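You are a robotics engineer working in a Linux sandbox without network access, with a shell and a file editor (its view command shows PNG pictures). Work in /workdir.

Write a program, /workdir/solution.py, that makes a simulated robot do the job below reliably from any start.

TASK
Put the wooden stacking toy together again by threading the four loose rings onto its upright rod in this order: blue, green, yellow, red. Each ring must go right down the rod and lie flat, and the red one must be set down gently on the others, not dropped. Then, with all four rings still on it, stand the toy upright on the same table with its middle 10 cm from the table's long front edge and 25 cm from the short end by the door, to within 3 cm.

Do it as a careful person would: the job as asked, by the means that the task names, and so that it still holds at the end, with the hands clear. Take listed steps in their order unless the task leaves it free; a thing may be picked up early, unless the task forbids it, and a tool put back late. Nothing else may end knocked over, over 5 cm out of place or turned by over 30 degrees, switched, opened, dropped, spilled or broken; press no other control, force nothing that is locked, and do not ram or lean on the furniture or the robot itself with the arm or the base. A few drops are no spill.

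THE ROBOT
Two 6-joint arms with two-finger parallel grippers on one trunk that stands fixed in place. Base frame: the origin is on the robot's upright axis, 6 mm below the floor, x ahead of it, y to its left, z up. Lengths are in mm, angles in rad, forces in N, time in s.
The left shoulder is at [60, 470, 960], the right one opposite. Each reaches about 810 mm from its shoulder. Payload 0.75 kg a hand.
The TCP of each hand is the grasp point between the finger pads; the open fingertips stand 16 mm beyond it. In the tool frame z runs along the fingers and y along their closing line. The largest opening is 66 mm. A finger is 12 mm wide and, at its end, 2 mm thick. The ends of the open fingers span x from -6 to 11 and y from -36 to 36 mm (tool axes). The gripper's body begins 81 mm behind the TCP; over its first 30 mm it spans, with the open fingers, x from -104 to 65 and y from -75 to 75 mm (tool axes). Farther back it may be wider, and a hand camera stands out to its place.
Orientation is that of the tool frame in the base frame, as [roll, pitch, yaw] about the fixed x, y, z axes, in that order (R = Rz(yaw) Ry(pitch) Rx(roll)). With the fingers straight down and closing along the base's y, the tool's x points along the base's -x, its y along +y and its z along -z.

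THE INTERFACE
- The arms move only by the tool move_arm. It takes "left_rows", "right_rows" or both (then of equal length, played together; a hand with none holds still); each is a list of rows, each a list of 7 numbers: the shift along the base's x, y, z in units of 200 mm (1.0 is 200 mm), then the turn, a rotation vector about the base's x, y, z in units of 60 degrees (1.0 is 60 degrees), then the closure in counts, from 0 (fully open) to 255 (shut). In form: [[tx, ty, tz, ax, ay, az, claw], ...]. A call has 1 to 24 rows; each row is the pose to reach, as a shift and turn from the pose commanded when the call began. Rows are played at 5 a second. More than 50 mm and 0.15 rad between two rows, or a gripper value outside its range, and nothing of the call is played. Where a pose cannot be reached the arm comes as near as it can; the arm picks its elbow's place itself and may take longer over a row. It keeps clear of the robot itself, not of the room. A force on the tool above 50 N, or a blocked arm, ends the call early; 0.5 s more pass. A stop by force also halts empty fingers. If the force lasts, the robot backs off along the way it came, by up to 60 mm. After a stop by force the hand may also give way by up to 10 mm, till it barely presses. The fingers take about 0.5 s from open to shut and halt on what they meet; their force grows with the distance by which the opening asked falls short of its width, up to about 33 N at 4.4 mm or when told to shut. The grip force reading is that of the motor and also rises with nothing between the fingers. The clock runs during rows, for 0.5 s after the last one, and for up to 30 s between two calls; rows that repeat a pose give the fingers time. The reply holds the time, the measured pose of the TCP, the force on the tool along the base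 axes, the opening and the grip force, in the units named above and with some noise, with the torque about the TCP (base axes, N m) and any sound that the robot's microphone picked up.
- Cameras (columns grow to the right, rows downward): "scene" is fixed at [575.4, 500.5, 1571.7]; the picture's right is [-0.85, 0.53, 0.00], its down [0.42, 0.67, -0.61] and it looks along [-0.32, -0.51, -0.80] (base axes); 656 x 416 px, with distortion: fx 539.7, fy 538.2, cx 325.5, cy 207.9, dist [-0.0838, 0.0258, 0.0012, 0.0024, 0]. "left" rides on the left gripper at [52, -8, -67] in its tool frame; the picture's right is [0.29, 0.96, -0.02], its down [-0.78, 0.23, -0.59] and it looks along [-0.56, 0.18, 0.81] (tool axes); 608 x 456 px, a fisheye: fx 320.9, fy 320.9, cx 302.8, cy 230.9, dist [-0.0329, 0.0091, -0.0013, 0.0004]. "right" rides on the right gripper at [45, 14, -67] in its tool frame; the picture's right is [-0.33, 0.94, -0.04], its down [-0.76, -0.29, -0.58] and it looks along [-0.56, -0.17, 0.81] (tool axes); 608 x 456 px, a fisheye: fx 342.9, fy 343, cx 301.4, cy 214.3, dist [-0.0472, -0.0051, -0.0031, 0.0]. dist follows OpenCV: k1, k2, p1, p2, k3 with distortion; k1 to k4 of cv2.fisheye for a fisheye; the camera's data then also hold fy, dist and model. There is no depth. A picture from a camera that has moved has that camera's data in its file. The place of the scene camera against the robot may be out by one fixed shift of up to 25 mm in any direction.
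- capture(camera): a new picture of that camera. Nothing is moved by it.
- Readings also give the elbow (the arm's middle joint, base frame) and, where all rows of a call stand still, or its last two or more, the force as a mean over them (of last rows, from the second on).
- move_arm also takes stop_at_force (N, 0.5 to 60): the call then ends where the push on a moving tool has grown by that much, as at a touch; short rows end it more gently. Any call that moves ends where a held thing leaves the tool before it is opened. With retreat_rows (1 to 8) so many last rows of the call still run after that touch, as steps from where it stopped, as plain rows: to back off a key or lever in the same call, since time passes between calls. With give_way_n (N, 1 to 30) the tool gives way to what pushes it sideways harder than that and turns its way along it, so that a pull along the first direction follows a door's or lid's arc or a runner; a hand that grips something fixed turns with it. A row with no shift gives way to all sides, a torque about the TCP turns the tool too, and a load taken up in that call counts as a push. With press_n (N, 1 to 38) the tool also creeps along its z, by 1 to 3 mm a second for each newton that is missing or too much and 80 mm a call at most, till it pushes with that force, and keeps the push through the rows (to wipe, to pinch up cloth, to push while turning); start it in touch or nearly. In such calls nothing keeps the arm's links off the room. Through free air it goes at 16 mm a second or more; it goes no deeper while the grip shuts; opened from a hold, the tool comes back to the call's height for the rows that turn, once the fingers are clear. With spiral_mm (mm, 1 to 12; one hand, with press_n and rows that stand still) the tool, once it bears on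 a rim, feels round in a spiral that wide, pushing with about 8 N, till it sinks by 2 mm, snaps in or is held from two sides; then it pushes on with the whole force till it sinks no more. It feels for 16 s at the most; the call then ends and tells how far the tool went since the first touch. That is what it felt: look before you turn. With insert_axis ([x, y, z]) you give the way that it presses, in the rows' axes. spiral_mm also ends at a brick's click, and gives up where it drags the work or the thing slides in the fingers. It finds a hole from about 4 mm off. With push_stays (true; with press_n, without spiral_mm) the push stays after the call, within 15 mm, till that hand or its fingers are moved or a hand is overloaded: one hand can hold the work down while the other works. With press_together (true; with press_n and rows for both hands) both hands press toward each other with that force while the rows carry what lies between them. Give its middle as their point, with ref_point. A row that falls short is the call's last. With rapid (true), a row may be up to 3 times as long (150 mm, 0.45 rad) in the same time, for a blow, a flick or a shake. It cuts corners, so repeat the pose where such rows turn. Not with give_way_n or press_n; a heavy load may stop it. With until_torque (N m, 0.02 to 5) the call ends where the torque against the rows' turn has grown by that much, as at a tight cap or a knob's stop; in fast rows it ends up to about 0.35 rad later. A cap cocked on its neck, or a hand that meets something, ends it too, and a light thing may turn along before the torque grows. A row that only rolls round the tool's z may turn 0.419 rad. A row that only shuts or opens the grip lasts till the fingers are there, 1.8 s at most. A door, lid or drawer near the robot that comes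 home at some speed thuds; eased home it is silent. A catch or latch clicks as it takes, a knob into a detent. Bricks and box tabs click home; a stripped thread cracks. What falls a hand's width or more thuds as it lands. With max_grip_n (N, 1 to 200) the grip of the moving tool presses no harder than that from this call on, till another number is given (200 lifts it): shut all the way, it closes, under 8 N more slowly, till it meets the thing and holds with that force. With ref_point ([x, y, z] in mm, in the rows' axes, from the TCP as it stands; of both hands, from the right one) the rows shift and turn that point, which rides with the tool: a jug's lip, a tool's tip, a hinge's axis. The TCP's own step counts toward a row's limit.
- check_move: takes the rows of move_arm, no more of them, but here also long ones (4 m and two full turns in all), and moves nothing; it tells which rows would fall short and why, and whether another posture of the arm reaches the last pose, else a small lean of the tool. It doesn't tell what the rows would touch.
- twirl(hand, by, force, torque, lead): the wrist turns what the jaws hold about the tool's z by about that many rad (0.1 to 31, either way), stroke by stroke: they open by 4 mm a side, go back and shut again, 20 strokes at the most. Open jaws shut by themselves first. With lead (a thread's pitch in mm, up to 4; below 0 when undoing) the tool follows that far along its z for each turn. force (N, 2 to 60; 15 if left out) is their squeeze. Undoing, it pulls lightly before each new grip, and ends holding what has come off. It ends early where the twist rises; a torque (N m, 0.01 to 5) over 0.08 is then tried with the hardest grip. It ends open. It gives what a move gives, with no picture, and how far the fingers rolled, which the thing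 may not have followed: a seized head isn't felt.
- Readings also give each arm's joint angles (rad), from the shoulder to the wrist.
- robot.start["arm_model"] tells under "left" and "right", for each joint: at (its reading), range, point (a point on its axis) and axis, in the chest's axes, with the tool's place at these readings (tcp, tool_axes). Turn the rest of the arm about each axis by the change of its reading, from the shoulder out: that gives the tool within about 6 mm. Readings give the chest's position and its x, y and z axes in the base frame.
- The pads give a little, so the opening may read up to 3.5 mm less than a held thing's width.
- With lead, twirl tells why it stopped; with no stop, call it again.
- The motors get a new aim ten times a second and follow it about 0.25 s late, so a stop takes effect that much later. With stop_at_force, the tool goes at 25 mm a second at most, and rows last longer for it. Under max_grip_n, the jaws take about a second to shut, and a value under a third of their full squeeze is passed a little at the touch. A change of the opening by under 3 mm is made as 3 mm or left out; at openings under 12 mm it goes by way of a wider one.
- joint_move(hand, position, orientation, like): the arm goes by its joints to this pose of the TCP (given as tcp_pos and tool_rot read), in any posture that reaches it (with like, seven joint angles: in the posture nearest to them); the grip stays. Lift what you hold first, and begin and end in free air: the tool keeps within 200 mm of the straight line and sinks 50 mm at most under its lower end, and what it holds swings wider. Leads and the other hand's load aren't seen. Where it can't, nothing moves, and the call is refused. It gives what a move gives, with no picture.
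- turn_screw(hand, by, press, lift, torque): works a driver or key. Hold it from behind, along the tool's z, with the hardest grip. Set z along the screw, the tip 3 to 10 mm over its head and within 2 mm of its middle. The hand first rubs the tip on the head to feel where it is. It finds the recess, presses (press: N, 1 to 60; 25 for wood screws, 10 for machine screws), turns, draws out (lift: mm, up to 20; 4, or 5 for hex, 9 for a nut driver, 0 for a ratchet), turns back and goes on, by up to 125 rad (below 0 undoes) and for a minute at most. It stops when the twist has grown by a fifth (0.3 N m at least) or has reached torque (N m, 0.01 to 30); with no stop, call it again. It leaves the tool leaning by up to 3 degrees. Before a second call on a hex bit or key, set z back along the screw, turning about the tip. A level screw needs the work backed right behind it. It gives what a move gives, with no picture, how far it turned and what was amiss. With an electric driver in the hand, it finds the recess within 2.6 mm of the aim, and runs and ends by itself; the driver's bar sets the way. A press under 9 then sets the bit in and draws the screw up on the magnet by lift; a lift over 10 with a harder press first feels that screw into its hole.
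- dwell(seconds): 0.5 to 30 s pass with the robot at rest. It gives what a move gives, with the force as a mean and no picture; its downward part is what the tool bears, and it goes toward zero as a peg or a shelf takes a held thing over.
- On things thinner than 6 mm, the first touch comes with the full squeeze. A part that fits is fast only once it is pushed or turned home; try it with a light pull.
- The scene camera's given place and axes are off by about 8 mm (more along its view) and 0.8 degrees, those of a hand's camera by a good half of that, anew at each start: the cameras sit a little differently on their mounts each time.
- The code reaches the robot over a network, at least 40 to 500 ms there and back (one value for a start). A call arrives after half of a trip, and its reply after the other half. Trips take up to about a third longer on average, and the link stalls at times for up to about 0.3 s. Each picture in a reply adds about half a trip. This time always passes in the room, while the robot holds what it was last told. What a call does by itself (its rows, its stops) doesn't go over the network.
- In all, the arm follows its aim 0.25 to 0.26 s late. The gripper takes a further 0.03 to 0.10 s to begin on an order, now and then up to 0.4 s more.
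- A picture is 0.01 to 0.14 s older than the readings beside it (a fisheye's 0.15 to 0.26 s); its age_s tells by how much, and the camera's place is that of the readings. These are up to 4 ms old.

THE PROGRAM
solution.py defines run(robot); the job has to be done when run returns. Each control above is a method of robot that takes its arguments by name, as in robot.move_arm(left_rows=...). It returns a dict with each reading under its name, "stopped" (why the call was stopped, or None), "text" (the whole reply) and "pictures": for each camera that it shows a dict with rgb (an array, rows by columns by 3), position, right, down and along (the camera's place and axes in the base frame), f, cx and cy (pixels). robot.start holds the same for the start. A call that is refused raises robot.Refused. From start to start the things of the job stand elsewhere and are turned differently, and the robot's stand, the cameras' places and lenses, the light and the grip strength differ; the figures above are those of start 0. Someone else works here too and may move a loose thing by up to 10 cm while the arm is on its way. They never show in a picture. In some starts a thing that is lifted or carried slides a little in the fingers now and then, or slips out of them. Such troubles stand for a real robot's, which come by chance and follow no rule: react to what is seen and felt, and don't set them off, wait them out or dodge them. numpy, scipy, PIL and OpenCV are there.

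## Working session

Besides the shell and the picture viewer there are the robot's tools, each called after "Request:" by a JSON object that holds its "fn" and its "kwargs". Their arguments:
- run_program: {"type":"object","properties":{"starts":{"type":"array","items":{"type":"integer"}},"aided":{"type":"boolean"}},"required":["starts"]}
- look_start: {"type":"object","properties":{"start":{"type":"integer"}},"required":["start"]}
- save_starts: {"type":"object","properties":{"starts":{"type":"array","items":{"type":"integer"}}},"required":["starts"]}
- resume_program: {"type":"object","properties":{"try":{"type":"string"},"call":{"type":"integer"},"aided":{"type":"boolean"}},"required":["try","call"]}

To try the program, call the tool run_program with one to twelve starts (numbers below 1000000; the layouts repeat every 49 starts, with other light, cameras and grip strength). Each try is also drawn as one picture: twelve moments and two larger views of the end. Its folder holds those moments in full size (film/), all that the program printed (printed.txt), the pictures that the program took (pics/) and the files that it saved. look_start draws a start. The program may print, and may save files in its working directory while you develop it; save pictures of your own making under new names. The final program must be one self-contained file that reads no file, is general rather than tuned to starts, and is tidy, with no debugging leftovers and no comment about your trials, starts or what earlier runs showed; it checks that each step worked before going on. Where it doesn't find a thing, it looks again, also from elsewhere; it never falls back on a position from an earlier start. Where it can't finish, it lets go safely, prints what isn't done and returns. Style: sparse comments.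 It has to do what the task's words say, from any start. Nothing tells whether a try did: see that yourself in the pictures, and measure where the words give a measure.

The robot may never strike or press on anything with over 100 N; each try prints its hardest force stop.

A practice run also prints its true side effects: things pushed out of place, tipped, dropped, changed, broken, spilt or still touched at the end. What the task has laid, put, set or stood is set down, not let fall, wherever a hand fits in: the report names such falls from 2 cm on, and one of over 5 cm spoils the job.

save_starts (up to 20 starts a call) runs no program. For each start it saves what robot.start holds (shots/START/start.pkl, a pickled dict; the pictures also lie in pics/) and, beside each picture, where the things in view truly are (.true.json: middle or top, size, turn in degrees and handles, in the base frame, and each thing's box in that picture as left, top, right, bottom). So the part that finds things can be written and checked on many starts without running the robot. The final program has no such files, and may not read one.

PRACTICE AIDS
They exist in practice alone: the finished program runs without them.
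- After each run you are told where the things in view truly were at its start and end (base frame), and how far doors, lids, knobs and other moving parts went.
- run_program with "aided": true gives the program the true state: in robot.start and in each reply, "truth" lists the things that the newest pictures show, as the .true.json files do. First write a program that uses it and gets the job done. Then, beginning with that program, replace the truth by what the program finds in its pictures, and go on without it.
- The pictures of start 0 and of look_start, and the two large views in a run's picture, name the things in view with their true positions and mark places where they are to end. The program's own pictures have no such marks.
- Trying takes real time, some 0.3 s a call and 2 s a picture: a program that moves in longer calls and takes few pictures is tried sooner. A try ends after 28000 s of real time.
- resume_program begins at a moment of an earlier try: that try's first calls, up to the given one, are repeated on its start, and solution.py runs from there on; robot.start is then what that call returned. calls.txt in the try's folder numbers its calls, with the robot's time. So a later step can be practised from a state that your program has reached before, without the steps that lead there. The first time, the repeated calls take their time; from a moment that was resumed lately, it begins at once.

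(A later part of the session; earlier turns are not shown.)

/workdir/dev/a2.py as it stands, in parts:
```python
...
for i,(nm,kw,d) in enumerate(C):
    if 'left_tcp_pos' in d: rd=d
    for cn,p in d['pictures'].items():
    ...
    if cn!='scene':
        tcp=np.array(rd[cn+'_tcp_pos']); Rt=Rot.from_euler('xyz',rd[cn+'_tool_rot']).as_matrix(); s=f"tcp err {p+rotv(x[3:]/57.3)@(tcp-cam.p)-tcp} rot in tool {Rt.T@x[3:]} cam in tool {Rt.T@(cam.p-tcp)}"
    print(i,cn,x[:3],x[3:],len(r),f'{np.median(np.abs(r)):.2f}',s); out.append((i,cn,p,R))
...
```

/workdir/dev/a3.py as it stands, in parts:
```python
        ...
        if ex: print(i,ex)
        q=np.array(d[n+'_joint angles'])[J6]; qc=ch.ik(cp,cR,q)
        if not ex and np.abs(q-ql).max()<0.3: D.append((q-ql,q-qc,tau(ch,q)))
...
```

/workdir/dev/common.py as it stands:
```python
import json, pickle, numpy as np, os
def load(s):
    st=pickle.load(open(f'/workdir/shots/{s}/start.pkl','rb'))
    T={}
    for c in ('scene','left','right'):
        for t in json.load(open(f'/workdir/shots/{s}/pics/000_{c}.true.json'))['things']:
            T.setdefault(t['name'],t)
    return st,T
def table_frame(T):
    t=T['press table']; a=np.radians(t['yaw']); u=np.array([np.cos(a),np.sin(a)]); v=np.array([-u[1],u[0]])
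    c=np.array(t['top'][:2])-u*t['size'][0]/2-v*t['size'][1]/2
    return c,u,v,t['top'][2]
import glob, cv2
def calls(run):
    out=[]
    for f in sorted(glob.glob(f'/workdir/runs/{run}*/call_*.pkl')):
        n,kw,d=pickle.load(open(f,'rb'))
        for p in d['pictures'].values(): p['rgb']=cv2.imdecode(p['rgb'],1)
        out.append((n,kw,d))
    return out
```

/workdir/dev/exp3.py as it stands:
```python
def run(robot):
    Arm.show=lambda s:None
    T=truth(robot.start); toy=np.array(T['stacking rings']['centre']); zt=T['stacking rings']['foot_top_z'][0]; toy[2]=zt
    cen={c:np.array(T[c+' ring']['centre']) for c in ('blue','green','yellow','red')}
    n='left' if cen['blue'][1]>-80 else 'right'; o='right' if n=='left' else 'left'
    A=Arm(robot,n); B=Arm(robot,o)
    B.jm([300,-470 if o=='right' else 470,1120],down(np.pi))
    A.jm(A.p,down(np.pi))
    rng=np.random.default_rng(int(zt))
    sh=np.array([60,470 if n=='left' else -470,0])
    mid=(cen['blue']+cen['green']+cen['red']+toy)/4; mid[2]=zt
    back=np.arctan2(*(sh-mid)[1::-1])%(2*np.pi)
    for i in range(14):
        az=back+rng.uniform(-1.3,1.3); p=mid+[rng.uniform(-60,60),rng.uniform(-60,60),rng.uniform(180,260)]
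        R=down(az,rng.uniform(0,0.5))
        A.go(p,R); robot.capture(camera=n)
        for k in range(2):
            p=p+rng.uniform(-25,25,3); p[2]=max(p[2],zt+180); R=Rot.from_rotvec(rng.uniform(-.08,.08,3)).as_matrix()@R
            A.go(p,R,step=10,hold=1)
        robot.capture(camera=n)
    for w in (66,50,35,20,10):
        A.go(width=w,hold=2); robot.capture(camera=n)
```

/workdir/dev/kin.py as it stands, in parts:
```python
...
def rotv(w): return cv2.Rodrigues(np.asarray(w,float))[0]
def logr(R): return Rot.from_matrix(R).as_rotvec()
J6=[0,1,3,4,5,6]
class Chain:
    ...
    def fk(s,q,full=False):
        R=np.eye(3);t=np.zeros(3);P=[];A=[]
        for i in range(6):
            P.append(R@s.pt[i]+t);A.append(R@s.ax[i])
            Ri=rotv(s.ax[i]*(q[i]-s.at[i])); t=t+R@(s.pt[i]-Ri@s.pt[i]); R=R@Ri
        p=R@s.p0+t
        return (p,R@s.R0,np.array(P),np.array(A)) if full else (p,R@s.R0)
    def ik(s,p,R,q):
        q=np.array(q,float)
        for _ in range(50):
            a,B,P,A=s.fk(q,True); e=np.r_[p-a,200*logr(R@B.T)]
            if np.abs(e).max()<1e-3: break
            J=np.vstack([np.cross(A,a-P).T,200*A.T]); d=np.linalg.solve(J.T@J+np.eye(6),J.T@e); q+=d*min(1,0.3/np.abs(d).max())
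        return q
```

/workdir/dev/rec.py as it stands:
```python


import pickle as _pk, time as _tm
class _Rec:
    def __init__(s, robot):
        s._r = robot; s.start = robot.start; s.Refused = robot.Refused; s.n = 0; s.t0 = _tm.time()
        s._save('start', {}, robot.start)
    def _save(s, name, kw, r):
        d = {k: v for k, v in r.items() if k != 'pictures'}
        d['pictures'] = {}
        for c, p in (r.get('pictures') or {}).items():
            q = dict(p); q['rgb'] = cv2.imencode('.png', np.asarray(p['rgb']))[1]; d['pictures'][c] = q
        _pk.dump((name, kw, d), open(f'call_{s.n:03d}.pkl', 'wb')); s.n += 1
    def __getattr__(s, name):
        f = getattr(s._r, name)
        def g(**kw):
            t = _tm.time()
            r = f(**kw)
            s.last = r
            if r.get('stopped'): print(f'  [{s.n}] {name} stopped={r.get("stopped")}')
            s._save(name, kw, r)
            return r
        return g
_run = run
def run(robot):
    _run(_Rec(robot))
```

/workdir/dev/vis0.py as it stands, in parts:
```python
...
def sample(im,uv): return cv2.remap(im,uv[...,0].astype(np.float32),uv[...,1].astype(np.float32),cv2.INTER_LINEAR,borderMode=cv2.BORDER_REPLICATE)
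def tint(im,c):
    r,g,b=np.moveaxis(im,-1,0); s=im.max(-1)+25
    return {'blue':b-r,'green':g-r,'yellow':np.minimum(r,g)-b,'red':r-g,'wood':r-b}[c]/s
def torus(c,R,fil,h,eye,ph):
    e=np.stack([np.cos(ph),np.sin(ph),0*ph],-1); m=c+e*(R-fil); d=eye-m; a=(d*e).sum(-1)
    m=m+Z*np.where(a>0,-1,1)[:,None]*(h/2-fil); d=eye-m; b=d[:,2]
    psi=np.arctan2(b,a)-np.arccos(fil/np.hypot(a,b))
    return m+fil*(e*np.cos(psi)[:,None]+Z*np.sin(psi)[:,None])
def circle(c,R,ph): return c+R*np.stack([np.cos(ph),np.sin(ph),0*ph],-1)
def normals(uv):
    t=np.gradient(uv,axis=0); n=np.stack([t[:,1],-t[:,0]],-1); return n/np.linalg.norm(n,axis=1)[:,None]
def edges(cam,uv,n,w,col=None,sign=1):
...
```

View /workdir/dev/z.png

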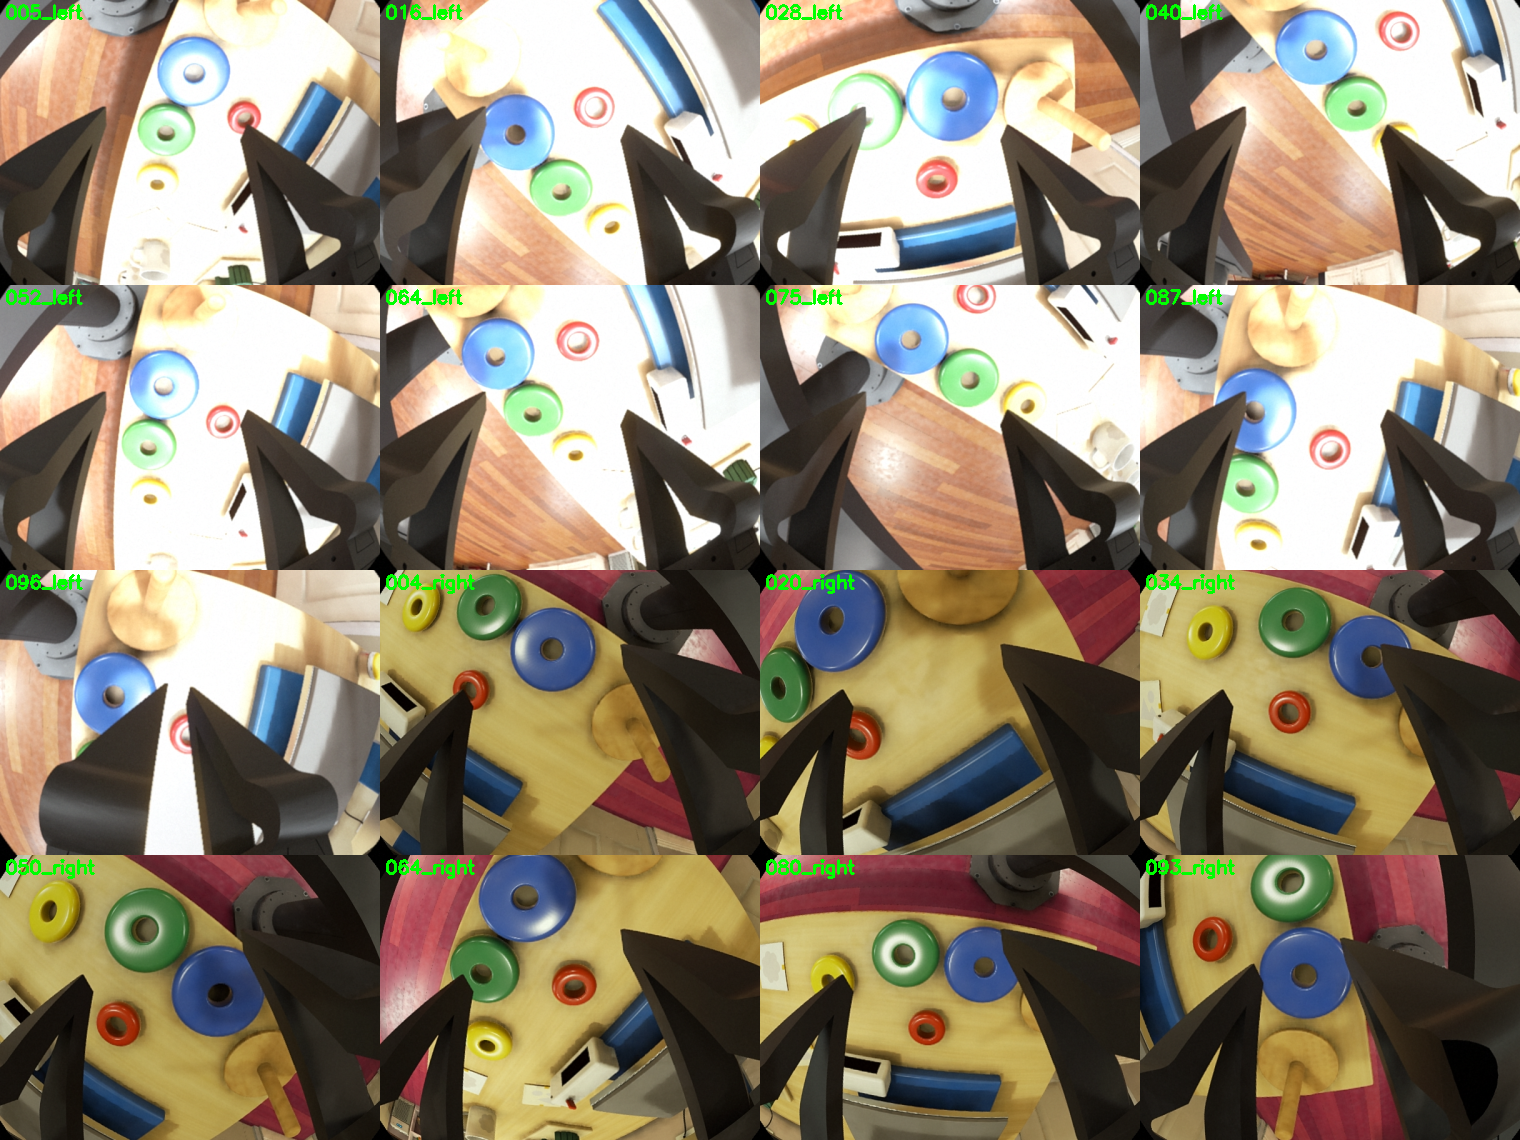

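```bash
cd /workdir/dev && cat > a4.py <<'EOF'
from common import *; from vis0 import *
import sys
np.set_printoptions(precision=1,suppress=True,linewidth=200)
def tau(ch,q):
    p,R,P,A=ch.fk(q,True); M=[(P[2],0.8,1),(P[4],0.5,2),(p-R[:,2]*100,0.8,4)]
    return np.array([sum(-m*np.cross(A[j],X-P[j])[2]*9.81e-3 for X,m,k in M if j<=k) for j in range(6)])
C=calls(sys.argv[1]); st=C[0][2]; hand=C[2][1]['hand']; ch=Chain(st,hand)
T={t['name']:t for t in st['truth']}; cols=['blue','green','yellow','red']
cen={c:np.array(T[c+' ring']['centre'])+[0,0,.4] for c in cols}; S=T['stacking rings']['size'][2]/131
ph=np.linspace(0,2*np.pi,48,endpoint=False)
RR=np.array([51.4,45.2,39.3,27.2])*S
def model(c,eye,off=np.zeros(9)):
    i=cols.index(c); cc=cen[c]+[off[2*i],off[2*i+1],0]; k=1+off[8]/100
    return torus(cc,RR[i]*k,9.3*S,21*S,eye,ph), circle(cc+Z*8.5*S,13.1*S*k,ph[::2])
def pose(cam,x): return cam.p+x[:3],rotv(x[3:6]/57.3)@cam.R
views=[]
for i,(nm,kw,d) in enumerate(C):
    if 'left_tcp_pos' in d: rd=d
    for cn,p in d['pictures'].items():
        if cn!=hand or i>73 or i==0: continue
        cam=Cam(p); cam.sm=cv2.GaussianBlur(cam.im,(0,0),0.7); m=((cam.sm.max(-1)<75)&(np.ptp(cam.sm,axis=-1)<25)).astype(np.uint8)
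        m=cv2.morphologyEx(m,cv2.MORPH_OPEN,np.ones((3,3)));nl,lab,stt,_=cv2.connectedComponentsWithStats(m); m=((stt[lab,4]>4000)&(lab>0)).astype(np.uint8); m[[0,-1]]=1;m[:,[0,-1]]=1
        cam.ok=1-cv2.dilate(m,np.ones((7,7))).astype(np.float32)
        F={c:tint(cam.sm,c) for c in cols}; g=np.stack(np.meshgrid(np.arange(-50,51,2),np.arange(-50,51,2)),-1).reshape(-1,1,2); sc=0
        for k,c in enumerate(cols):
            a=cam.pix(circle(cen[c],RR[k]-5,ph));b=cam.pix(circle(cen[c],RR[k]+6,ph))
            sc=sc+(np.clip(sample(F[c],a+g)-sample(F[c],b+g),0,.3)*sample(cam.ok,a+g)*sample(cam.ok,b+g)).sum(1)
        sh=g[sc.argmax(),0]; x=np.r_[0,0,0,cam.R@np.array([sh[1],-sh[0],0])/cam.f[0]*57.3]
        for w in (10,8,5,3,2):
            obs=[]
            for c in cols:
                for j,P in enumerate(model(c,pose(cam,x)[0])):
                    uv=cam.pix(P,*pose(cam,x)); n=normals(uv); n*=np.sign(((uv-uv.mean(0))*n).sum())
                    h,ok=edges(cam,uv,n,w,c,1-2*j); obs.append((P[ok]-cen[c],np.tile(cen[c],(ok.sum(),1)),np.full(ok.sum(),cols.index(c)),h[ok],n[ok]))
            P,Cc,I,h,n=[np.concatenate(o) for o in zip(*obs)]
            def res(p,R,off=np.zeros(9),cam=cam,P=P,Cc=Cc,I=I,h=h,n=n):
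                return ((cam.pix(P*(1+off[8]/100)+Cc+np.c_[off[:8].reshape(4,2),np.zeros(4)][I],p,R)-h)*n).sum(1)
            x=least_squares(lambda x:np.r_[res(*pose(cam,x)),x/100],x,loss='cauchy',f_scale=w/4).x
        tcp=np.array(rd[cn+'_tcp_pos']); Rt=Rot.from_euler('xyz',rd[cn+'_tool_rot']).as_matrix(); q=np.array(rd[cn+'_joint angles'])[J6]
        if len(P)>130: views.append(dict(i=i,cam=cam,x=x,res=res,tcp=tcp,Rt=Rt,q=q))
mp=np.median([v['Rt'].T@(v['cam'].p-v['tcp']) for v in views],0); mR=Rot.from_matrix([v['Rt'].T@v['cam'].R for v in views]).mean().as_matrix()
for v in views:
    Rt=v['cam'].R@mR.T; v['tcp']=v['cam'].p-Rt@mp; v['Rt']=Rt; v['q']=ch.ik(v['tcp'],Rt,v['q']); v['tau']=tau(ch,v['q'])
def tool(v,y,kind):
    if kind=='rigid': return v['tcp']+y[:3],rotv(y[3:6]/57.3)@v['Rt']
    if kind=='joint': return ch.fk(v['q']+y[:6]/57.3)
    if kind=='joint+t':
        p,R=ch.fk(v['q']+y[:6]/57.3); return p+y[6:9],R
    if kind=='flex':
        p,R=ch.fk(v['q']+(y[:6]+np.r_[0,y[9:13],0]*v['tau'])/57.3); return p+y[6:9],R
def campose(v,y,kind):
    p,R=tool(v,y[15:],kind); return p+R@(mp+y[9:12]),R@rotv(y[12:15]/57.3)@mR
print(sys.argv[1],len(views))
for kind,n in (('rigid',6),('joint',6),('joint+t',9),('flex',13)):
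    f=lambda y:np.concatenate([v['res'](*campose(v,y,kind),y[:9]) for v in views]+[y[:9]*.5,y[9:]*0.02])
    y=least_squares(f,np.zeros(15+n),loss='soft_l1',f_scale=.7,max_nfev=40).x
    E=[]
    for v in views:
        p,R=campose(v,y,kind); E.append(least_squares(lambda t:v['res'](p+t,R,y[:9]),np.zeros(3),loss='cauchy',f_scale=.5).x)
    print(kind,f'med {np.median(np.abs(f(y))):.2f}','off',y[:9],'mount',y[9:15],'par',y[15:],'resid sd',np.std(E,0),'max',np.abs(E).max(0))
EOF
for r in 007_start0 007_start8 007_start9; do python3 a4.py $r; done
```

```text
007_start0 28
rigid med 0.67 off [ 0.  -0.3 -0.3 -0.4 -0.5  0.3  0.8  0.3  1.1] mount [ 4.5 -4.2 -9.  -0.1 -0.7 -2.4] par [-1.8 -4.  -3.4  2.1 -2.2 -2.2] resid sd [0.9 0.6 1.4] max [2.5 1.4 3.4]
joint med 0.28 off [ 0.9 -0.6  0.4 -1.1  0.3 -0.7  1.1 -0.2  1.1] mount [ 4.3 -0.8 -7.4  0.4 -0.6  0.1] par [ 1.1  0.4 -0.3 -2.7 -0.4  1.3] resid sd [0.2 0.2 0.3] max [0.6 0.5 0.6]
joint+t med 0.28 off [ 0.1 -0.1 -0.2 -0.5 -0.2  0.1  0.2  0.5  1.1] mount [ 4.3 -1.  -7.4  0.4 -0.6 -0.1] par [ 1.   0.3 -0.3 -2.7 -0.4  1.1 -1.6 -0.1 -0.3] resid sd [0.2 0.2 0.3] max [0.6 0.5 0.6]
flex med 0.28 off [ 0.2 -0.1 -0.2 -0.5 -0.2  0.2  0.2  0.4  1. ] mount [ 4.3 -1.2 -7.2  0.4 -0.6 -0.4] par [ 1.   0.  -0.  -2.7 -0.4  0.7 -1.3 -0.9 -1.1  0.  -0.   0.2 -0. ] resid sd [0.1 0.2 0.2] max [0.5 0.4 0.5]
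007_start8 28
rigid med 2.00 off [-1.3 -1.3  0.8 -0.9  4.4  0.7 -1.8  1.7  1.8] mount [ 6.1 -1.6  7.4 -0.3  0.5  4.8] par [-1.9  5.6  4.4 -5.2  2.   7.2] resid sd [2.8 3.  3.8] max [7.8 8.9 7.8]
joint med 1.60 off [ 1.7 -3.4  3.8 -4.7  7.3 -5.2  3.6 -1.1  3.1] mount [13.9 -4.5  1.2 -0.6 -0.5  2.1] par [-2.  -0.2  0.   5.  -1.1  0.8] resid sd [2.5 2.6 2.4] max [8.6 7.5 7.6]
joint+t med 1.52 off [-1.8 -0.5  0.1 -0.9  2.6  0.1 -0.2  1.9  2.8] mount [13.9 -6.5  1.1 -0.3 -0.6 -0.5] par [-1.9  2.  -0.4  4.9 -1.8 -1.5 -2.7  2.  15.3] resid sd [2.5 2.6 2.4] max [8.5 7.4 7.7]
flex med 1.55 off [-1.7 -0.6  0.2 -0.8  2.8  0.1 -0.4  1.8  2.5] mount [12.7 -3.7  4.7 -0.2 -0.2  1.4] par [-1.9 -1.7  2.3  4.8 -1.3  0.3 -0.9 -0.3  9.1  0.3 -0.5  1.4  1.5] resid sd [2.5 2.6 2.4] max [8.2 7.4 6.9]
007_start9 28
rigid med 0.45 off [-0.8  0.7 -0.2 -0.4  0.6 -0.3  0.4  0.1  1.9] mount [-4.1  1.9  5.8 -0.1 -0.1  1.8] par [-0.7  0.5 -1.2  0.1  0.   0. ] resid sd [0.5 0.4 0.3] max [1.1 0.9 0.7]
joint med 0.41 off [-1.3  0.3 -1.1 -0.7 -0.8 -0.5 -0.5 -0.6  1.8] mount [-3.9  2.2  6.8  0.1 -0.2  1.5] par [-0.2  0.1  0.   0.5 -0.   0.2] resid sd [0.4 0.3 0.4] max [1.2 0.6 0.8]
joint+t med 0.41 off [-0.4  0.6 -0.1 -0.3  0.2 -0.1  0.3 -0.1  1.8] mount [-3.3  0.8  6.8  0.1 -0.2 -0.3] par [-0.2  0.1  0.   0.5 -0.   2.   1.1  0.3  0.5] resid sd [0.4 0.3 0.4] max [1.2 0.6 0.8]
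flex med 0.41 off [-0.4  0.7 -0.1 -0.3  0.2 -0.2  0.4 -0.1  1.8] mount [-2.8  1.5  3.5  0.1 -0.4  0.7] par [-0.2  0.   0.1  0.5 -0.1  1.   1.   0.5 -3.   0.   0.  -0.6 -0.8] resid sd [0.4 0.3 0.3] max [1.1 0.6 0.7]
```

```bash
cd /workdir/dev && sed '/^for kind,n in/,$d' a4.py > a5.py && cat >> a5.py <<'EOF'
N=len(views)
from scipy.sparse import lil_matrix
def f(y):
    D=y[21:].reshape(N,6)
    return np.concatenate([v['res'](*campose(v,np.r_[y[:15],y[15:21]+D[k]],'joint'),y[:9]) for k,v in enumerate(views)]+[y[:8]*3,y[8:9]*.5,y[9:12]*.1,y[12:15]*2,y[15:21]*.1,(D*[4,4,4,1,1,1]).ravel()])
y=least_squares(f,np.zeros(21+6*N),loss='soft_l1',f_scale=1,max_nfev=25).x
print(y[:21],np.median(np.abs(f(y))))
ql=views[0]['q']
for k,v in enumerate(views):
    print(v['i'],np.round(y[15:21]+y[21+6*k:27+6*k],2).tolist(),'dq',np.sign(v['q']-ql).astype(int),'tau',np.round(v['tau'][3:5],2).tolist(),'q',v['q']); ql=v['q']
EOF
python3 a5.py 007_start8;
```

```text
007_start8 28
[ 0.1  0.1 -0.4  0.1  0.2 -0.4  0.6 -0.1  0.8  4.4 -2.6 11.5  0.   0.1  0.  -1.3 -1.9  1.7  3.9 -1.2 -0.9] 0.28920756599445896
4 [-1.48, -2.85, 1.79, 4.04, -0.51, -0.17] dq [0 0 0 0 0 0] tau [-0.03, -0.12] q [0.9 0.4 1.3 0.  1.5 0.3]
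7 [-1.31, -2.03, 1.61, 4.2, -1.33, -1.3] dq [-1  1 -1  1  1 -1] tau [-0.07, -0.17] q [0.9 0.5 1.3 0.1 1.7 0.2]
9 [-1.18, -1.85, 0.82, 4.79, -0.14, 0.51] dq [-1  1  1 -1 -1 -1] tau [0.3, -0.16] q [ 0.8  0.6  1.4 -0.4  1.4 -1.1]
12 [-1.11, -1.85, 1.66, 3.98, -1.26, -0.98] dq [ 1  1 -1  1  1  1] tau [0.3, -0.22] q [ 0.9  0.6  1.3 -0.4  1.5 -1. ]
14 [-1.32, -1.75, 2.09, 3.59, -2.2, -2.77] dq [ 1  1 -1  1  1  1] tau [0.24, -0.29] q [ 0.9  0.7  1.1 -0.3  1.8 -0.7]
17 [-1.1, -1.83, 1.66, 4.1, -1.29, -1.01] dq [ 1 -1  1 -1 -1  1] tau [0.25, -0.25] q [ 0.9  0.6  1.3 -0.3  1.6 -0.6]
19 [-1.26, -2.1, 2.1, 4.11, 0.12, 0.45] dq [ 1  1 -1 -1  1 -1] tau [0.29, -0.18] q [ 1.   0.8  0.9 -0.4  1.7 -1.1]
22 [-0.97, -1.64, 1.81, 3.87, -1.15, -1.04] dq [ 1  1 -1 -1  1 -1] tau [0.31, -0.16] q [ 1.   0.9  0.7 -0.4  1.7 -1.1]
24 [-1.15, -1.89, 1.69, 3.71, -1.17, -3.17] dq [-1 -1  1  1 -1  1] tau [-0.14, -0.09] q [0.8 0.6 1.3 0.2 1.4 1.2]
27 [-1.29, -2.0, 1.92, 4.11, -1.62, -1.3] dq [-1  1 -1  1  1  1] tau [-0.22, -0.12] q [0.8 0.7 1.2 0.3 1.4 1.2]
29 [-1.38, -2.07, 1.67, 4.51, -1.17, -0.91] dq [-1 -1  1 -1  1 -1] tau [-0.02, -0.1] q [0.7 0.4 1.4 0.  1.4 0.2]
32 [-1.27, -2.11, 1.74, 4.28, -1.35, -1.31] dq [ 1  1 -1 -1  1  1] tau [0.02, -0.16] q [ 0.8  0.5  1.4 -0.   1.5  0.2]
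34 [-1.53, -1.99, 1.7, 3.89, -0.96, 0.43] dq [ 1 -1  1  1 -1 -1] tau [0.01, -0.04] q [ 0.9  0.4  1.5 -0.   1.3 -0.8]
37 [1.95, -0.52, -2.22, -0.66, 3.39, 2.82] dq [ 1 -1  1 -1 -1 -1] tau [0.03, 0.06] q [ 0.9  0.4  1.6 -0.   1.1 -0.9]
39 [-1.47, -1.72, 2.01, 3.49, -2.04, -0.28] dq [ 1 -1 -1 -1  1 -1] tau [0.04, -0.05] q [ 1.   0.4  1.5 -0.   1.4 -1.1]
42 [-1.2, -1.91, 1.73, 3.88, -1.3, -1.29] dq [ 1  1 -1 -1  1 -1] tau [0.08, -0.04] q [ 1.   0.4  1.3 -0.1  1.5 -1.1]
44 [5.08, -1.8, 0.78, -0.97, -1.11, 4.39] dq [-1  1 -1  1  1  1] tau [-0.02, -0.25] q [0.8 0.5 1.3 0.  1.7 0.1]
47 [4.93, -1.35, 0.37, -0.75, -0.63, 6.36] dq [ 1 -1  1 -1 -1 -1] tau [-0.02, -0.23] q [0.9 0.4 1.4 0.  1.6 0.1]
49 [-1.41, -1.82, 0.84, 4.8, -0.66, 0.24] dq [ 1  1  1 -1 -1 -1] tau [0.19, -0.29] q [ 1.   0.4  1.6 -0.3  1.5 -0.6]
52 [-1.2, -1.87, 1.53, 4.03, -1.1, -1.3] dq [ 1 -1  1  1 -1 -1] tau [0.16, -0.24] q [ 1.   0.4  1.6 -0.2  1.4 -0.6]
54 [-1.06, -2.1, 2.33, 3.82, -0.79, -1.75] dq [-1  1 -1  1  1 -1] tau [0.05, -0.06] q [ 0.7  0.5  1.3 -0.1  1.5 -0.8]
57 [-1.62, -2.17, 1.69, 4.0, -1.07, -1.56] dq [-1 -1  1  1 -1 -1] tau [-0.01, -0.02] q [ 0.7  0.5  1.3  0.   1.4 -0.9]
59 [-2.19, -2.01, 1.66, 4.95, -2.88, -2.38] dq [ 1 -1 -1 -1  1  1] tau [0.11, -0.17] q [ 0.8  0.5  1.3 -0.1  1.6 -0.7]
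62 [-1.46, -2.15, 1.7, 4.1, -0.97, -1.49] dq [-1  1 -1 -1 -1 -1] tau [0.1, -0.02] q [ 0.8  0.5  1.3 -0.1  1.4 -0.7]
64 [-1.42, -1.72, 1.87, 3.76, -1.66, 0.3] dq [ 1  1 -1 -1  1 -1] tau [0.15, -0.1] q [ 1.   0.5  1.1 -0.2  1.6 -1.1]
67 [-1.18, -1.93, 1.73, 3.82, -1.38, -1.18] dq [-1  1 -1  1  1 -1] tau [0.15, -0.12] q [ 0.9  0.5  1.1 -0.2  1.7 -1.2]
69 [-1.3, -2.07, 1.51, 3.62, -1.83, -3.39] dq [-1  1  1  1  1  1] tau [-0.03, -0.38] q [0.8 0.6 1.2 0.  1.9 0.1]
72 [-1.44, -1.98, 1.77, 4.39, -1.31, -1.4] dq [ 1  1 -1 -1 -1 -1] tau [0.08, -0.37] q [ 0.8  0.7  1.2 -0.1  1.8  0.1]
```

```bash
cd /workdir/dev && cat > a6.py <<'EOF'
from common import *
def tilt(p,sh,D=592):
    r=np.hypot(*(np.array(p[:2])-sh))
    for t in range(0,91):
        if np.hypot(r-200*np.sin(np.radians(t)),p[2]+200*np.cos(np.radians(t))-960)<D: return t
    return 99
for s in range(49):
    st,T=load(s); o=f'{s:2d}'
    for n in ['stacking rings','blue ring','green ring','yellow ring','red ring']:
        p=np.array(T[n]['centre']); p[2]=T[n]['foot_top_z'][1]+(40 if n[0]=='s' else 0)
        o+=f' {n[0]} {tilt(p,[60,470]):2d}/{tilt(p,[60,-470]):2d}'
    print(o,end='\n' if s%2 else '  ||  ')
EOF
python3 a6.py; python3 - <<'EOF'
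import cv2,numpy as np,glob
def z(f,x,y,w,h,k):
    im=cv2.imread(f)[y:y+h,x:x+w]; im=(255*(im/255.)**0.45).astype(np.uint8)
    return cv2.resize(im,None,fx=k,fy=k,interpolation=cv2.INTER_CUBIC)
f8=sorted(glob.glob('/workdir/runs/007_start8/pics/*.png'))
cv2.imwrite('/workdir/dev/z.png',np.vstack([z(f8[-5],60,130,460,170,3),z(f8[-3],60,130,460,170,3),z('/workdir/runs/006_start0/pics/114_right.png',100,110,460,170,3)]))
EOF
```

```text
 0 s  0/47 b  0/22 g  0/12 y 38/11 r  0/57  ||   1 s  0/36 b  0/16 g  5/ 9 y 50/18 r  0/49
 2 s  0/48 b  0/22 g  0/14 y 15/21 r  0/58  ||   3 s  0/51 b  0/28 g  0/19 y 27/17 r  0/99
 4 s  0/44 b  0/23 g 11/17 y 72/19 r  0/59  ||   5 s  0/38 b  0/18 g 11/13 y 47/15 r  1/63
 6 s  0/99 b  0/45 g  0/45 y 25/35 r  0/99  ||   7 s  0/26 b  0/ 4 g 15/ 0 y 51/ 1 r  0/32
 8 s  0/44 b  0/19 g  0/ 8 y 22/10 r  0/51  ||   9 s 12/ 0 b 45/ 0 g 99/ 0 y 99/ 0 r 99/ 0
10 s  0/43 b  0/17 g  0/ 6 y 35/ 5 r  0/51  ||  11 s  0/67 b  0/37 g  0/28 y 17/23 r  0/99
12 s  0/41 b  0/16 g  0/ 8 y 27/ 7 r  0/48  ||  13 s  0/48 b  0/17 g 24/11 y 66/13 r 17/55
14 s  0/47 b  0/19 g  0/ 9 y 19/24 r  0/56  ||  15 s  0/23 b  0/11 g 15/ 9 y 55/20 r  0/51
16 s  0/42 b  0/15 g  0/ 4 y 39/ 6 r  0/41  ||  17 s  0/38 b  0/14 g  7/ 8 y 45/ 7 r  0/51
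18 s  0/44 b  0/23 g 13/17 y 61/16 r  6/60  ||  19 s  0/48 b  0/25 g  1/21 y 37/30 r  0/99
20 s  0/74 b  0/46 g  0/38 y 28/37 r  0/99  ||  21 s  0/67 b  0/42 g  0/34 y 26/36 r  0/99
22 s  0/46 b  0/23 g  0/18 y 29/20 r  0/99  ||  23 s  0/34 b  0/17 g  3/11 y 45/14 r  0/56
24 s  0/29 b  0/10 g 28/ 7 y 99/27 r 18/45  ||  25 s  0/35 b  0/12 g 15/ 4 y 65/ 0 r 11/49
26 s  0/47 b  0/27 g  1/23 y 41/29 r  0/99  ||  27 s  0/34 b  0/14 g 20/ 8 y 99/14 r 11/45
28 s  0/73 b  0/45 g  0/39 y 34/43 r  0/99  ||  29 s  0/40 b  0/18 g 16/14 y 56/31 r  6/56
30 s  0/52 b  0/26 g  0/19 y 25/19 r  0/99  ||  31 s  0/99 b  0/54 g  0/42 y  7/39 r  0/99
32 s  0/63 b  0/38 g  0/30 y 12/32 r  0/99  ||  33 s  0/52 b  0/27 g  0/21 y 31/19 r  0/99
34 s  0/46 b  0/21 g 10/13 y 64/ 9 r  0/51  ||  35 s  0/74 b  0/44 g  0/36 y 20/36 r  0/99
36 s  0/53 b  0/26 g  0/20 y 29/17 r  0/99  ||  37 s  0/61 b  0/36 g  0/30 y 33/37 r  0/99
38 s  0/25 b  8/ 8 g 43/ 9 y 99/16 r 19/42  ||  39 s  0/42 b  0/17 g  0/ 8 y 18/ 5 r  0/47
40 s  0/53 b  0/29 g  0/23 y 29/17 r  0/99  ||  41 s 23/ 0 b 62/ 0 g 99/ 0 y 99/ 0 r 99/ 0
42 s  0/76 b  0/43 g  0/34 y 29/42 r  0/99  ||  43 s  0/23 b  9/ 0 g 45/ 0 y 99/ 0 r 27/28
44 s  0/48 b  0/27 g  0/22 y 33/36 r  0/99  ||  45 s  0/40 b  0/16 g  9/ 7 y 47/14 r  1/50
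46 s  0/49 b  0/22 g  5/12 y 49/20 r  0/70  ||  47 s  0/37 b  0/18 g  5/10 y 40/19 r  0/49
48 s  0/36 b  0/11 g 31/ 4 y 99/ 4 r 19/48  ||  
```

View /workdir/dev/z.png

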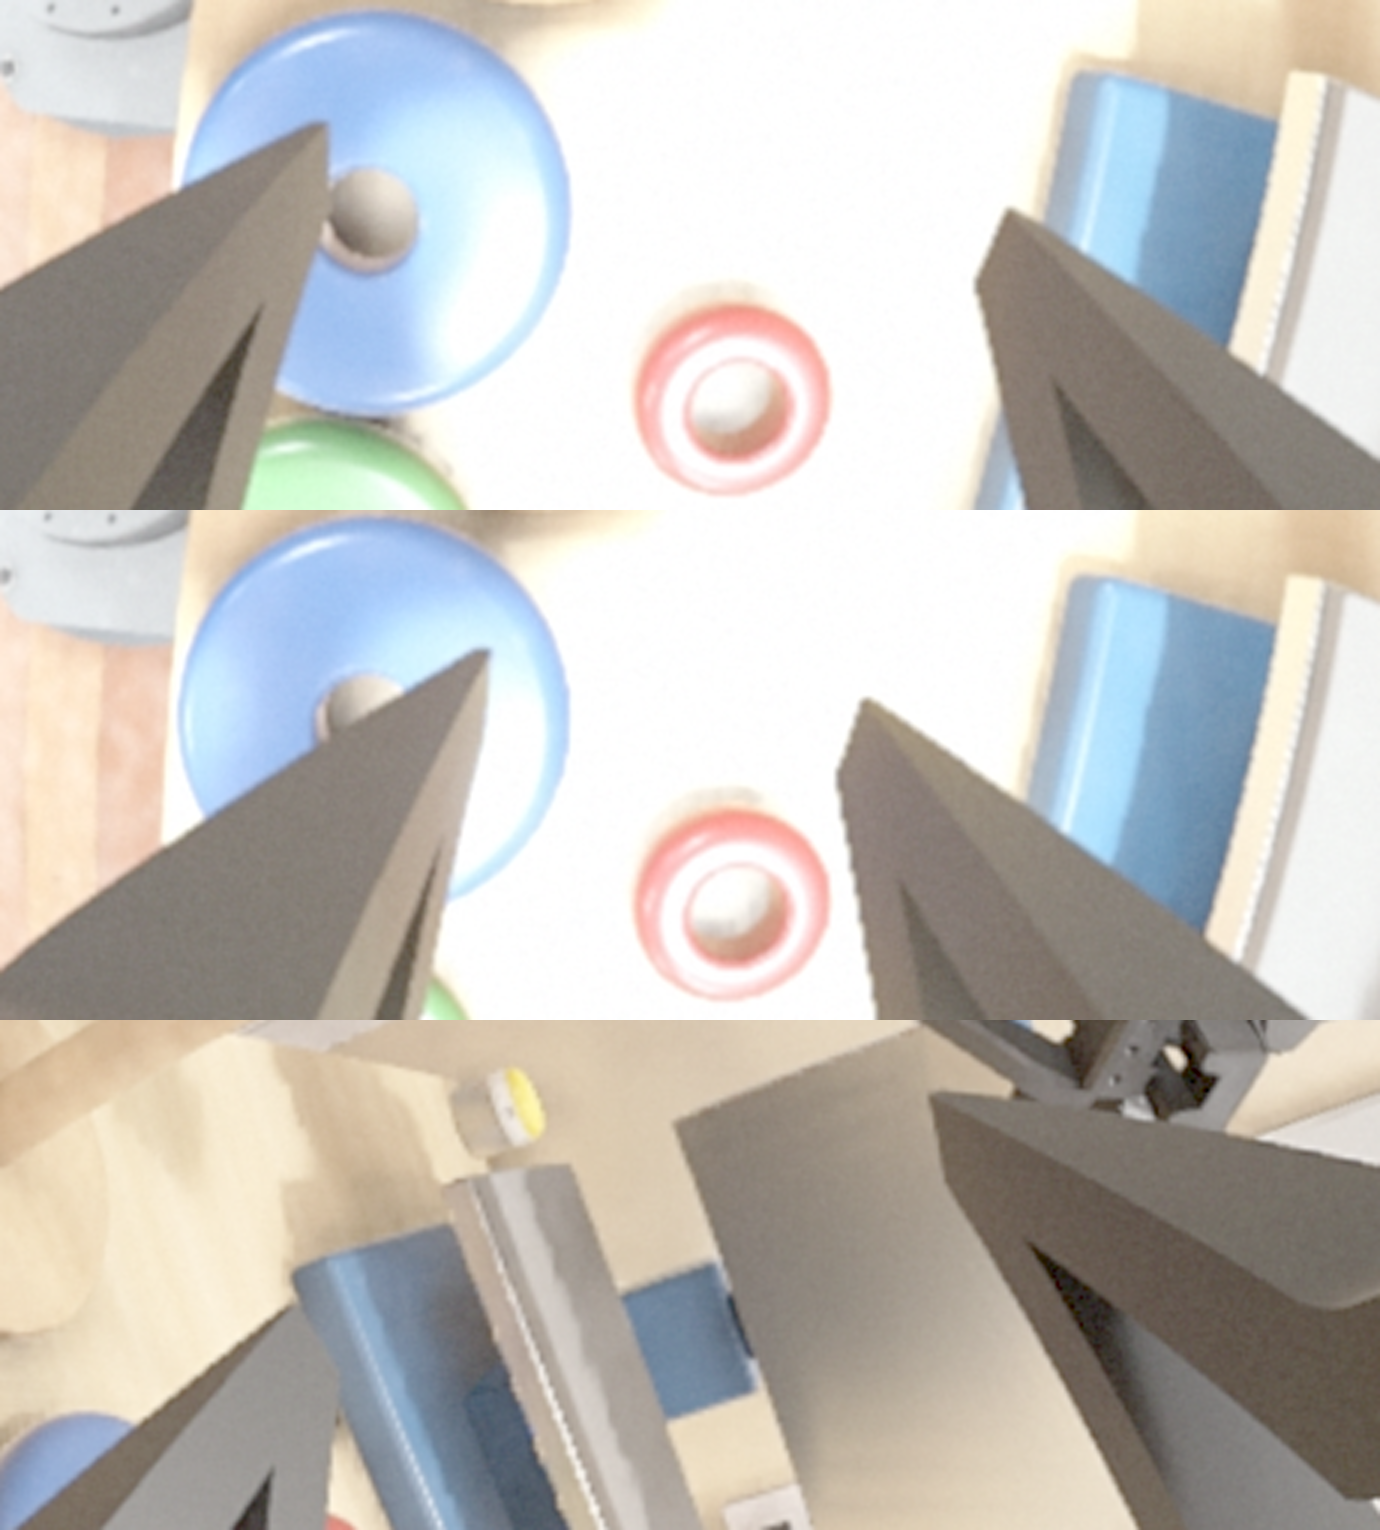

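```bash
cd /workdir/dev && cat kin.py > exp4.py && cat >> exp4.py <<'EOF'
import time
np.set_printoptions(precision=1, suppress=True, linewidth=200)
Z=np.array([0,0,1.])
def unit(v): return np.asarray(v,float)/np.linalg.norm(v)
def hv(a): return np.array([np.cos(a),np.sin(a),0.])
def down(az,tilt=0):
    d=hv(az); z=-Z*np.cos(tilt)+d*np.sin(tilt); x=-d*np.cos(tilt)-Z*np.sin(tilt); return np.column_stack([x,np.cross(z,x),z])
class Arm(Chain):
    def __init__(s,robot,n,offs):
        super().__init__(robot.start,n); s.r=robot; s.n=n; s.offs=np.radians(offs); s.upd(robot.start); s.claw=0; s.dir=np.zeros(6); s.bias=np.zeros((2,6))
    def upd(s,r): s.last=r; s.q=np.array(r[s.n+'_joint angles'])[J6]; s.p,s.R=s.fk(s.q+s.offs)
    def lag(s,q,d):
        p,R,P,A=s.fk(q,True); M=[(P[2],0.8,1),(P[4],0.5,2),(p-R[:,2]*100,0.8,4)]
        t=np.array([sum(-m*np.cross(A[j],X-P[j])[2]*9.81e-3 for X,m,k in M if j<=k) for j in range(6)])
        return (t*[0,3.1,1.8,5.8,6.5,0]-d*([3.2,0,7.5,3.3,4.8,3.9]+np.abs(t)*[0,2.5,0,0,0,0]))/1000+s.bias[(d>0)*1,np.arange(6)]
    def jm(s,p,R):
        s.cp,s.cR=s.fk(s.ik(p,R,s.q+s.offs)-s.offs); q0=s.q
        s.upd(s.r.joint_move(hand=s.n,position=s.cp.tolist(),orientation=Rot.from_matrix(s.cR).as_euler('xyz').tolist())); s.dir=np.sign(s.q-q0)
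    def row(s,p,R): return [*((p-s.cp)/200).tolist(),*(logr(R@s.cR.T)*3/np.pi).tolist(),s.claw]
    def grip(s,w,**kw):
        s.claw=float(np.clip(255*(1-w/66),0,255)); s.upd(s.r.move_arm(**{s.n+'_rows':[s.row(s.cp,s.cR)]*3},**kw)); print('grip',s.last[s.n+'_gripper_width'],s.last[s.n+'_gripper_force'],[l for l in s.last['text'].split('\n') if not l.startswith(('left_','right_','chest','time'))])
    def go(s,p,R,step=20,**kw):
        w=logr(R@s.R.T); n=max(1,int(np.ceil(max(np.linalg.norm(p-s.p)/step,np.linalg.norm(w)/0.09)))); q=s.q+s.offs; cmds=[]; q0=s.q
        for k in range(1,n+1):
            q2=s.ik(s.p+(p-s.p)*k/n,rotv(w*k/n)@s.R,q); s.dir=np.where(np.abs(q2-q)>7e-4,np.sign(q2-q),s.dir)
            if k==1: cmds.append(q-s.offs-s.lag(q,s.dir))
            q=q2; cmds.append(q-s.offs-s.lag(q,s.dir))
        cmds.append(cmds[-1])
        for i in range(0,len(cmds),24):
            P=[s.fk(c) for c in cmds[i:i+24]]; s.upd(s.r.move_arm(**{s.n+'_rows':[s.row(*x) for x in P]},**kw)); s.cp,s.cR=P[-1]
        e=s.q+s.offs-q; s.bias[(s.dir>0)*1,np.arange(6)]+=0.8*e*((np.abs(s.q-q0)>0.002)|(e*s.dir<0))
        print('go',p,'err',s.p-p,np.degrees(logr(s.R@R.T)),'F',s.last[s.n+'_force'],s.last[s.n+'_gripper_width'],[l for l in s.last['text'].split('\n') if not l.startswith(('left_','right_','chest','time','left joints'))])
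def truth(r): return {x['name'].split()[0]:x for x in r['truth']}
def run(robot):
    A=Arm(robot,'left',[1.05,0.35,-0.3,-2.7,-0.4,1.1]); B=Arm(robot,'right',[0]*6)
    T=truth(robot.start); zt=737.
    def look():
        time.sleep(.3)
        for c in ('left','right'): T.update(truth(robot.capture(camera=c)))
        print('   ',{k:(T[k]['centre'],T[k]['tilt']) for k in (col,'stacking')})
    B.jm(np.array([290,-20,960.]),down(1.2,0.7))
    A.jm(A.p,A.R)
    for col,Ro,tilt,depth in (('blue',51,0,14),('green',45,0.45,13)):
        c=np.array(T[col]['centre']); az=np.arctan2(c[1]-470,c[0]-60); R=down(az,tilt); wall=Ro-12
        tip=np.array([c[0],c[1],zt+21-depth])-R[:,1]*(Ro+12)/2; p=tip-R@[2.5,0,16]
        A.go(np.r_[p[:2],zt+220],R); A.grip(wall+13); A.go(p-R[:,2]*35,R); A.go(p-R[:,2]*25,R,4); look()
        A.go(p,R,4); look(); A.go(p,R,4); A.grip(0); look()
        A.go(p+Z*30,R,8); look()
        A.go(p+Z*160,R); look()
        rel=A.R.T@(np.array(T[col]['centre'])-A.p); print('rel',rel)
        toy=np.array(T['stacking']['centre']); toy[2]=zt+131+10.5; R=down(np.arctan2(toy[1]-470,toy[0]-60),tilt)
        A.go(toy+Z*25+R[:,1]*70-R@rel,R); look()
        toy[:2]=T['stacking']['centre'][:2]
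        A.go(toy+Z*20-R@rel,R); A.go(toy+Z*6-R@rel,R,4); look()
        toy[:2]+=np.array(T['stacking']['centre'][:2])-T[col]['centre'][:2]
        A.go(toy+Z*4-R@rel,R,4); look()
        A.go(toy-Z*8-R@rel,R,3); look()
        A.go(toy-Z*12-R@rel,R,3); look()
        A.grip(A.last['left_gripper_width']+6); look()
        A.go(A.p+Z*50,R,10); look()
EOF
cat exp4.py rec.py > ../solution.py
```

```text
(no output)
```

Request:
{"fn": "run_program", "kwargs": {"starts": [0], "aided": true}}

```text
start 0: the program ran to its end; ended at 136 s after 86 calls; force stops 0; side effects: none; picture: runs/008_start0/film.png
truly, at the start (base frame, mm): blue ring middle [384.0, 110.0, 747.0], turned 131.0 degrees; stacking rings middle [311.0, 217.0, 802.0], turned 127.0 degrees; green ring middle [448.0, 28.0, 747.0], turned 131.0 degrees; yellow ring middle [536.0, -61.0, 747.0], turned 153.0 degrees; red ring middle [491.0, 146.0, 747.0], turned -38.0 degrees; press table top [1004.0, -162.0, 737.0], turned -49.0 degrees; heat press platen middle [715.0, 306.0, 1002.0], turned to 49.9 degrees (shut 0.0, open 50.0)
truly, at the end (base frame, mm): blue ring middle [316.0, 220.0, 760.0], turned 123.0 degrees; stacking rings middle [315.0, 220.0, 802.0], turned 128.0 degrees; green ring middle [458.0, 15.0, 747.0], turned 130.0 degrees; yellow ring middle [536.0, -61.0, 747.0], turned 153.0 degrees; red ring middle [491.0, 146.0, 747.0], turned -38.0 degrees; heat press power switch middle [675.0, 62.0, 814.0], turned to -0.0 degrees (shut 0.0, open 48.0); taped coaster middle [667.0, -88.0, 739.0], turned 116.0 degrees
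truly, parts that move: heat press platen turns from 0 (shut) to 50 (open) degrees: 49.9 at the start, 49.9 to 49.9 on the way, 49.9 at the end; heat press power switch turns from 0 (shut) to 48 (open) degrees: -0 at the start, -0 to -0 on the way, -0 at the end
802.0], 0)}
go [423.5  12.7 957. ] err [ 1.2  0.7 -4.2] [0.3 0.4 0.4] F [-13.2, 17.7, -2.0] 45.1 []
grip 45.1 0.1 ["left joints allow a turn about the tool's z of: [2.967, -2.967]"]
go [413.4  24.2 792. ] err [ 1.9 -2.2  2.1] [-0.3 -0.3 -0.2] F [4.0, -3.8, 5.1] 45.1 []
go [416.3  20.9 783. ] err [ 1.1 -0.3  0.8] [-0.2 -0.3  0.1] F [-11.5, 14.1, 3.8] 45.1 []
    {'green': ([448.0, 28.0, 747.0], 0), 'stacking': ([315.0, 220.0, 802.0], 0)}
go [423.5  12.7 760.5] err [ 4.  -4.7 15.2] [-1.2 -1.5 -0.6] F [-11.3, 14.1, 15.6] 45.1 []
    {'green': ([457.0, 17.0, 747.0], 0), 'stacking': ([315.0, 220.0, 802.0], 0)}
go [423.5  12.7 760.5] err [ 4.9 -6.8 15.2] [-1.5 -1.5 -0.5] F [-14.7, 17.4, 20.4] 45.1 []
grip 0.0 25.6 ["left joints allow a turn about the tool's z of: [3.142, -2.967]"]
    {'green': ([458.0, 14.0, 747.0], 0), 'stacking': ([315.0, 220.0, 802.0], 0)}
go [423.5  12.7 790.5] err [-1.   2.1 -0.8] [-0.   0.4  0.6] F [13.1, -15.1, -8.0] 0.0 []
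    {'green': ([458.0, 15.0, 747.0], 0), 'stacking': ([315.0, 220.0, 802.0], 0)}
go [423.5  12.7 920.5] err [-3.   2.7 -3.6] [0.5 0.6 0. ] F [-1.4, 2.2, -8.8] 0.0 []
    {'green': ([458.0, 15.0, 747.0], 0), 'stacking': ([315.0, 220.0, 802.0], 0)}
rel [ 49.1  28.2 164.6]
go [ 324.7  269.1 1073. ] err [ 0.6 -0.5 -2.3] [0.  0.3 0. ] F [9.6, -7.4, 3.3] 0.0 []
    {'green': ([458.0, 15.0, 747.0], 0), 'stacking': ([315.0, 220.0, 802.0], 0)}
go [ 275.7  219.1 1068. ] err [ 1.7 -2.  -7.6] [1.2 1.2 0.1] F [3.0, 0.3, 8.0] 0.0 []
go [ 275.7  219.1 1054. ] err [-0.7 -0.5 -0.8] [ 0.1  0.3 -0. ] F [8.2, -10.1, 6.3] 0.0 []
    {'green': ([458.0, 15.0, 747.0], 0), 'stacking': ([315.0, 220.0, 802.0], 0)}
go [ 132.7  424.1 1052. ] err [-1.9 -0.4 -0.2] [-0.5  0.6 -0.3] F [-1.0, -6.5, 4.1] 0.0 []
    {'green': ([458.0, 15.0, 747.0], 0), 'stacking': ([315.0, 220.0, 802.0], 0)}
go [ 132.7  424.1 1040. ] err [-0.6  0.6 -0. ] [-0.2  0.1  0.3] F [0.3, 3.5, 9.6] 0.0 []
    {'green': ([458.0, 15.0, 747.0], 0), 'stacking': ([315.0, 220.0, 802.0], 0)}
go [ 132.7  424.1 1036. ] err [-0.3 -0.4 -0.3] [-0.  -0.1 -0. ] F [-0.3, 3.4, 8.5] 0.0 []
    {'green': ([458.0, 15.0, 747.0], 0), 'stacking': ([315.0, 220.0, 802.0], 0)}
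grip 5.9 0.2 ["left joints allow a turn about the tool's z of: [1.571, -4.712]"]
    {'green': ([458.0, 15.0, 747.0], 0), 'stacking': ([315.0, 220.0, 802.0], 0)}
go [ 133.2  424.1 1085.5] err [0.1 0.2 0.7] [-0.1  0.3  1.4] F [-0.8, -5.8, -13.0] 5.9 []
    {'green': ([458.0, 15.0, 747.0], 0), 'stacking': ([315.0, 220.0, 802.0], 0)}
```

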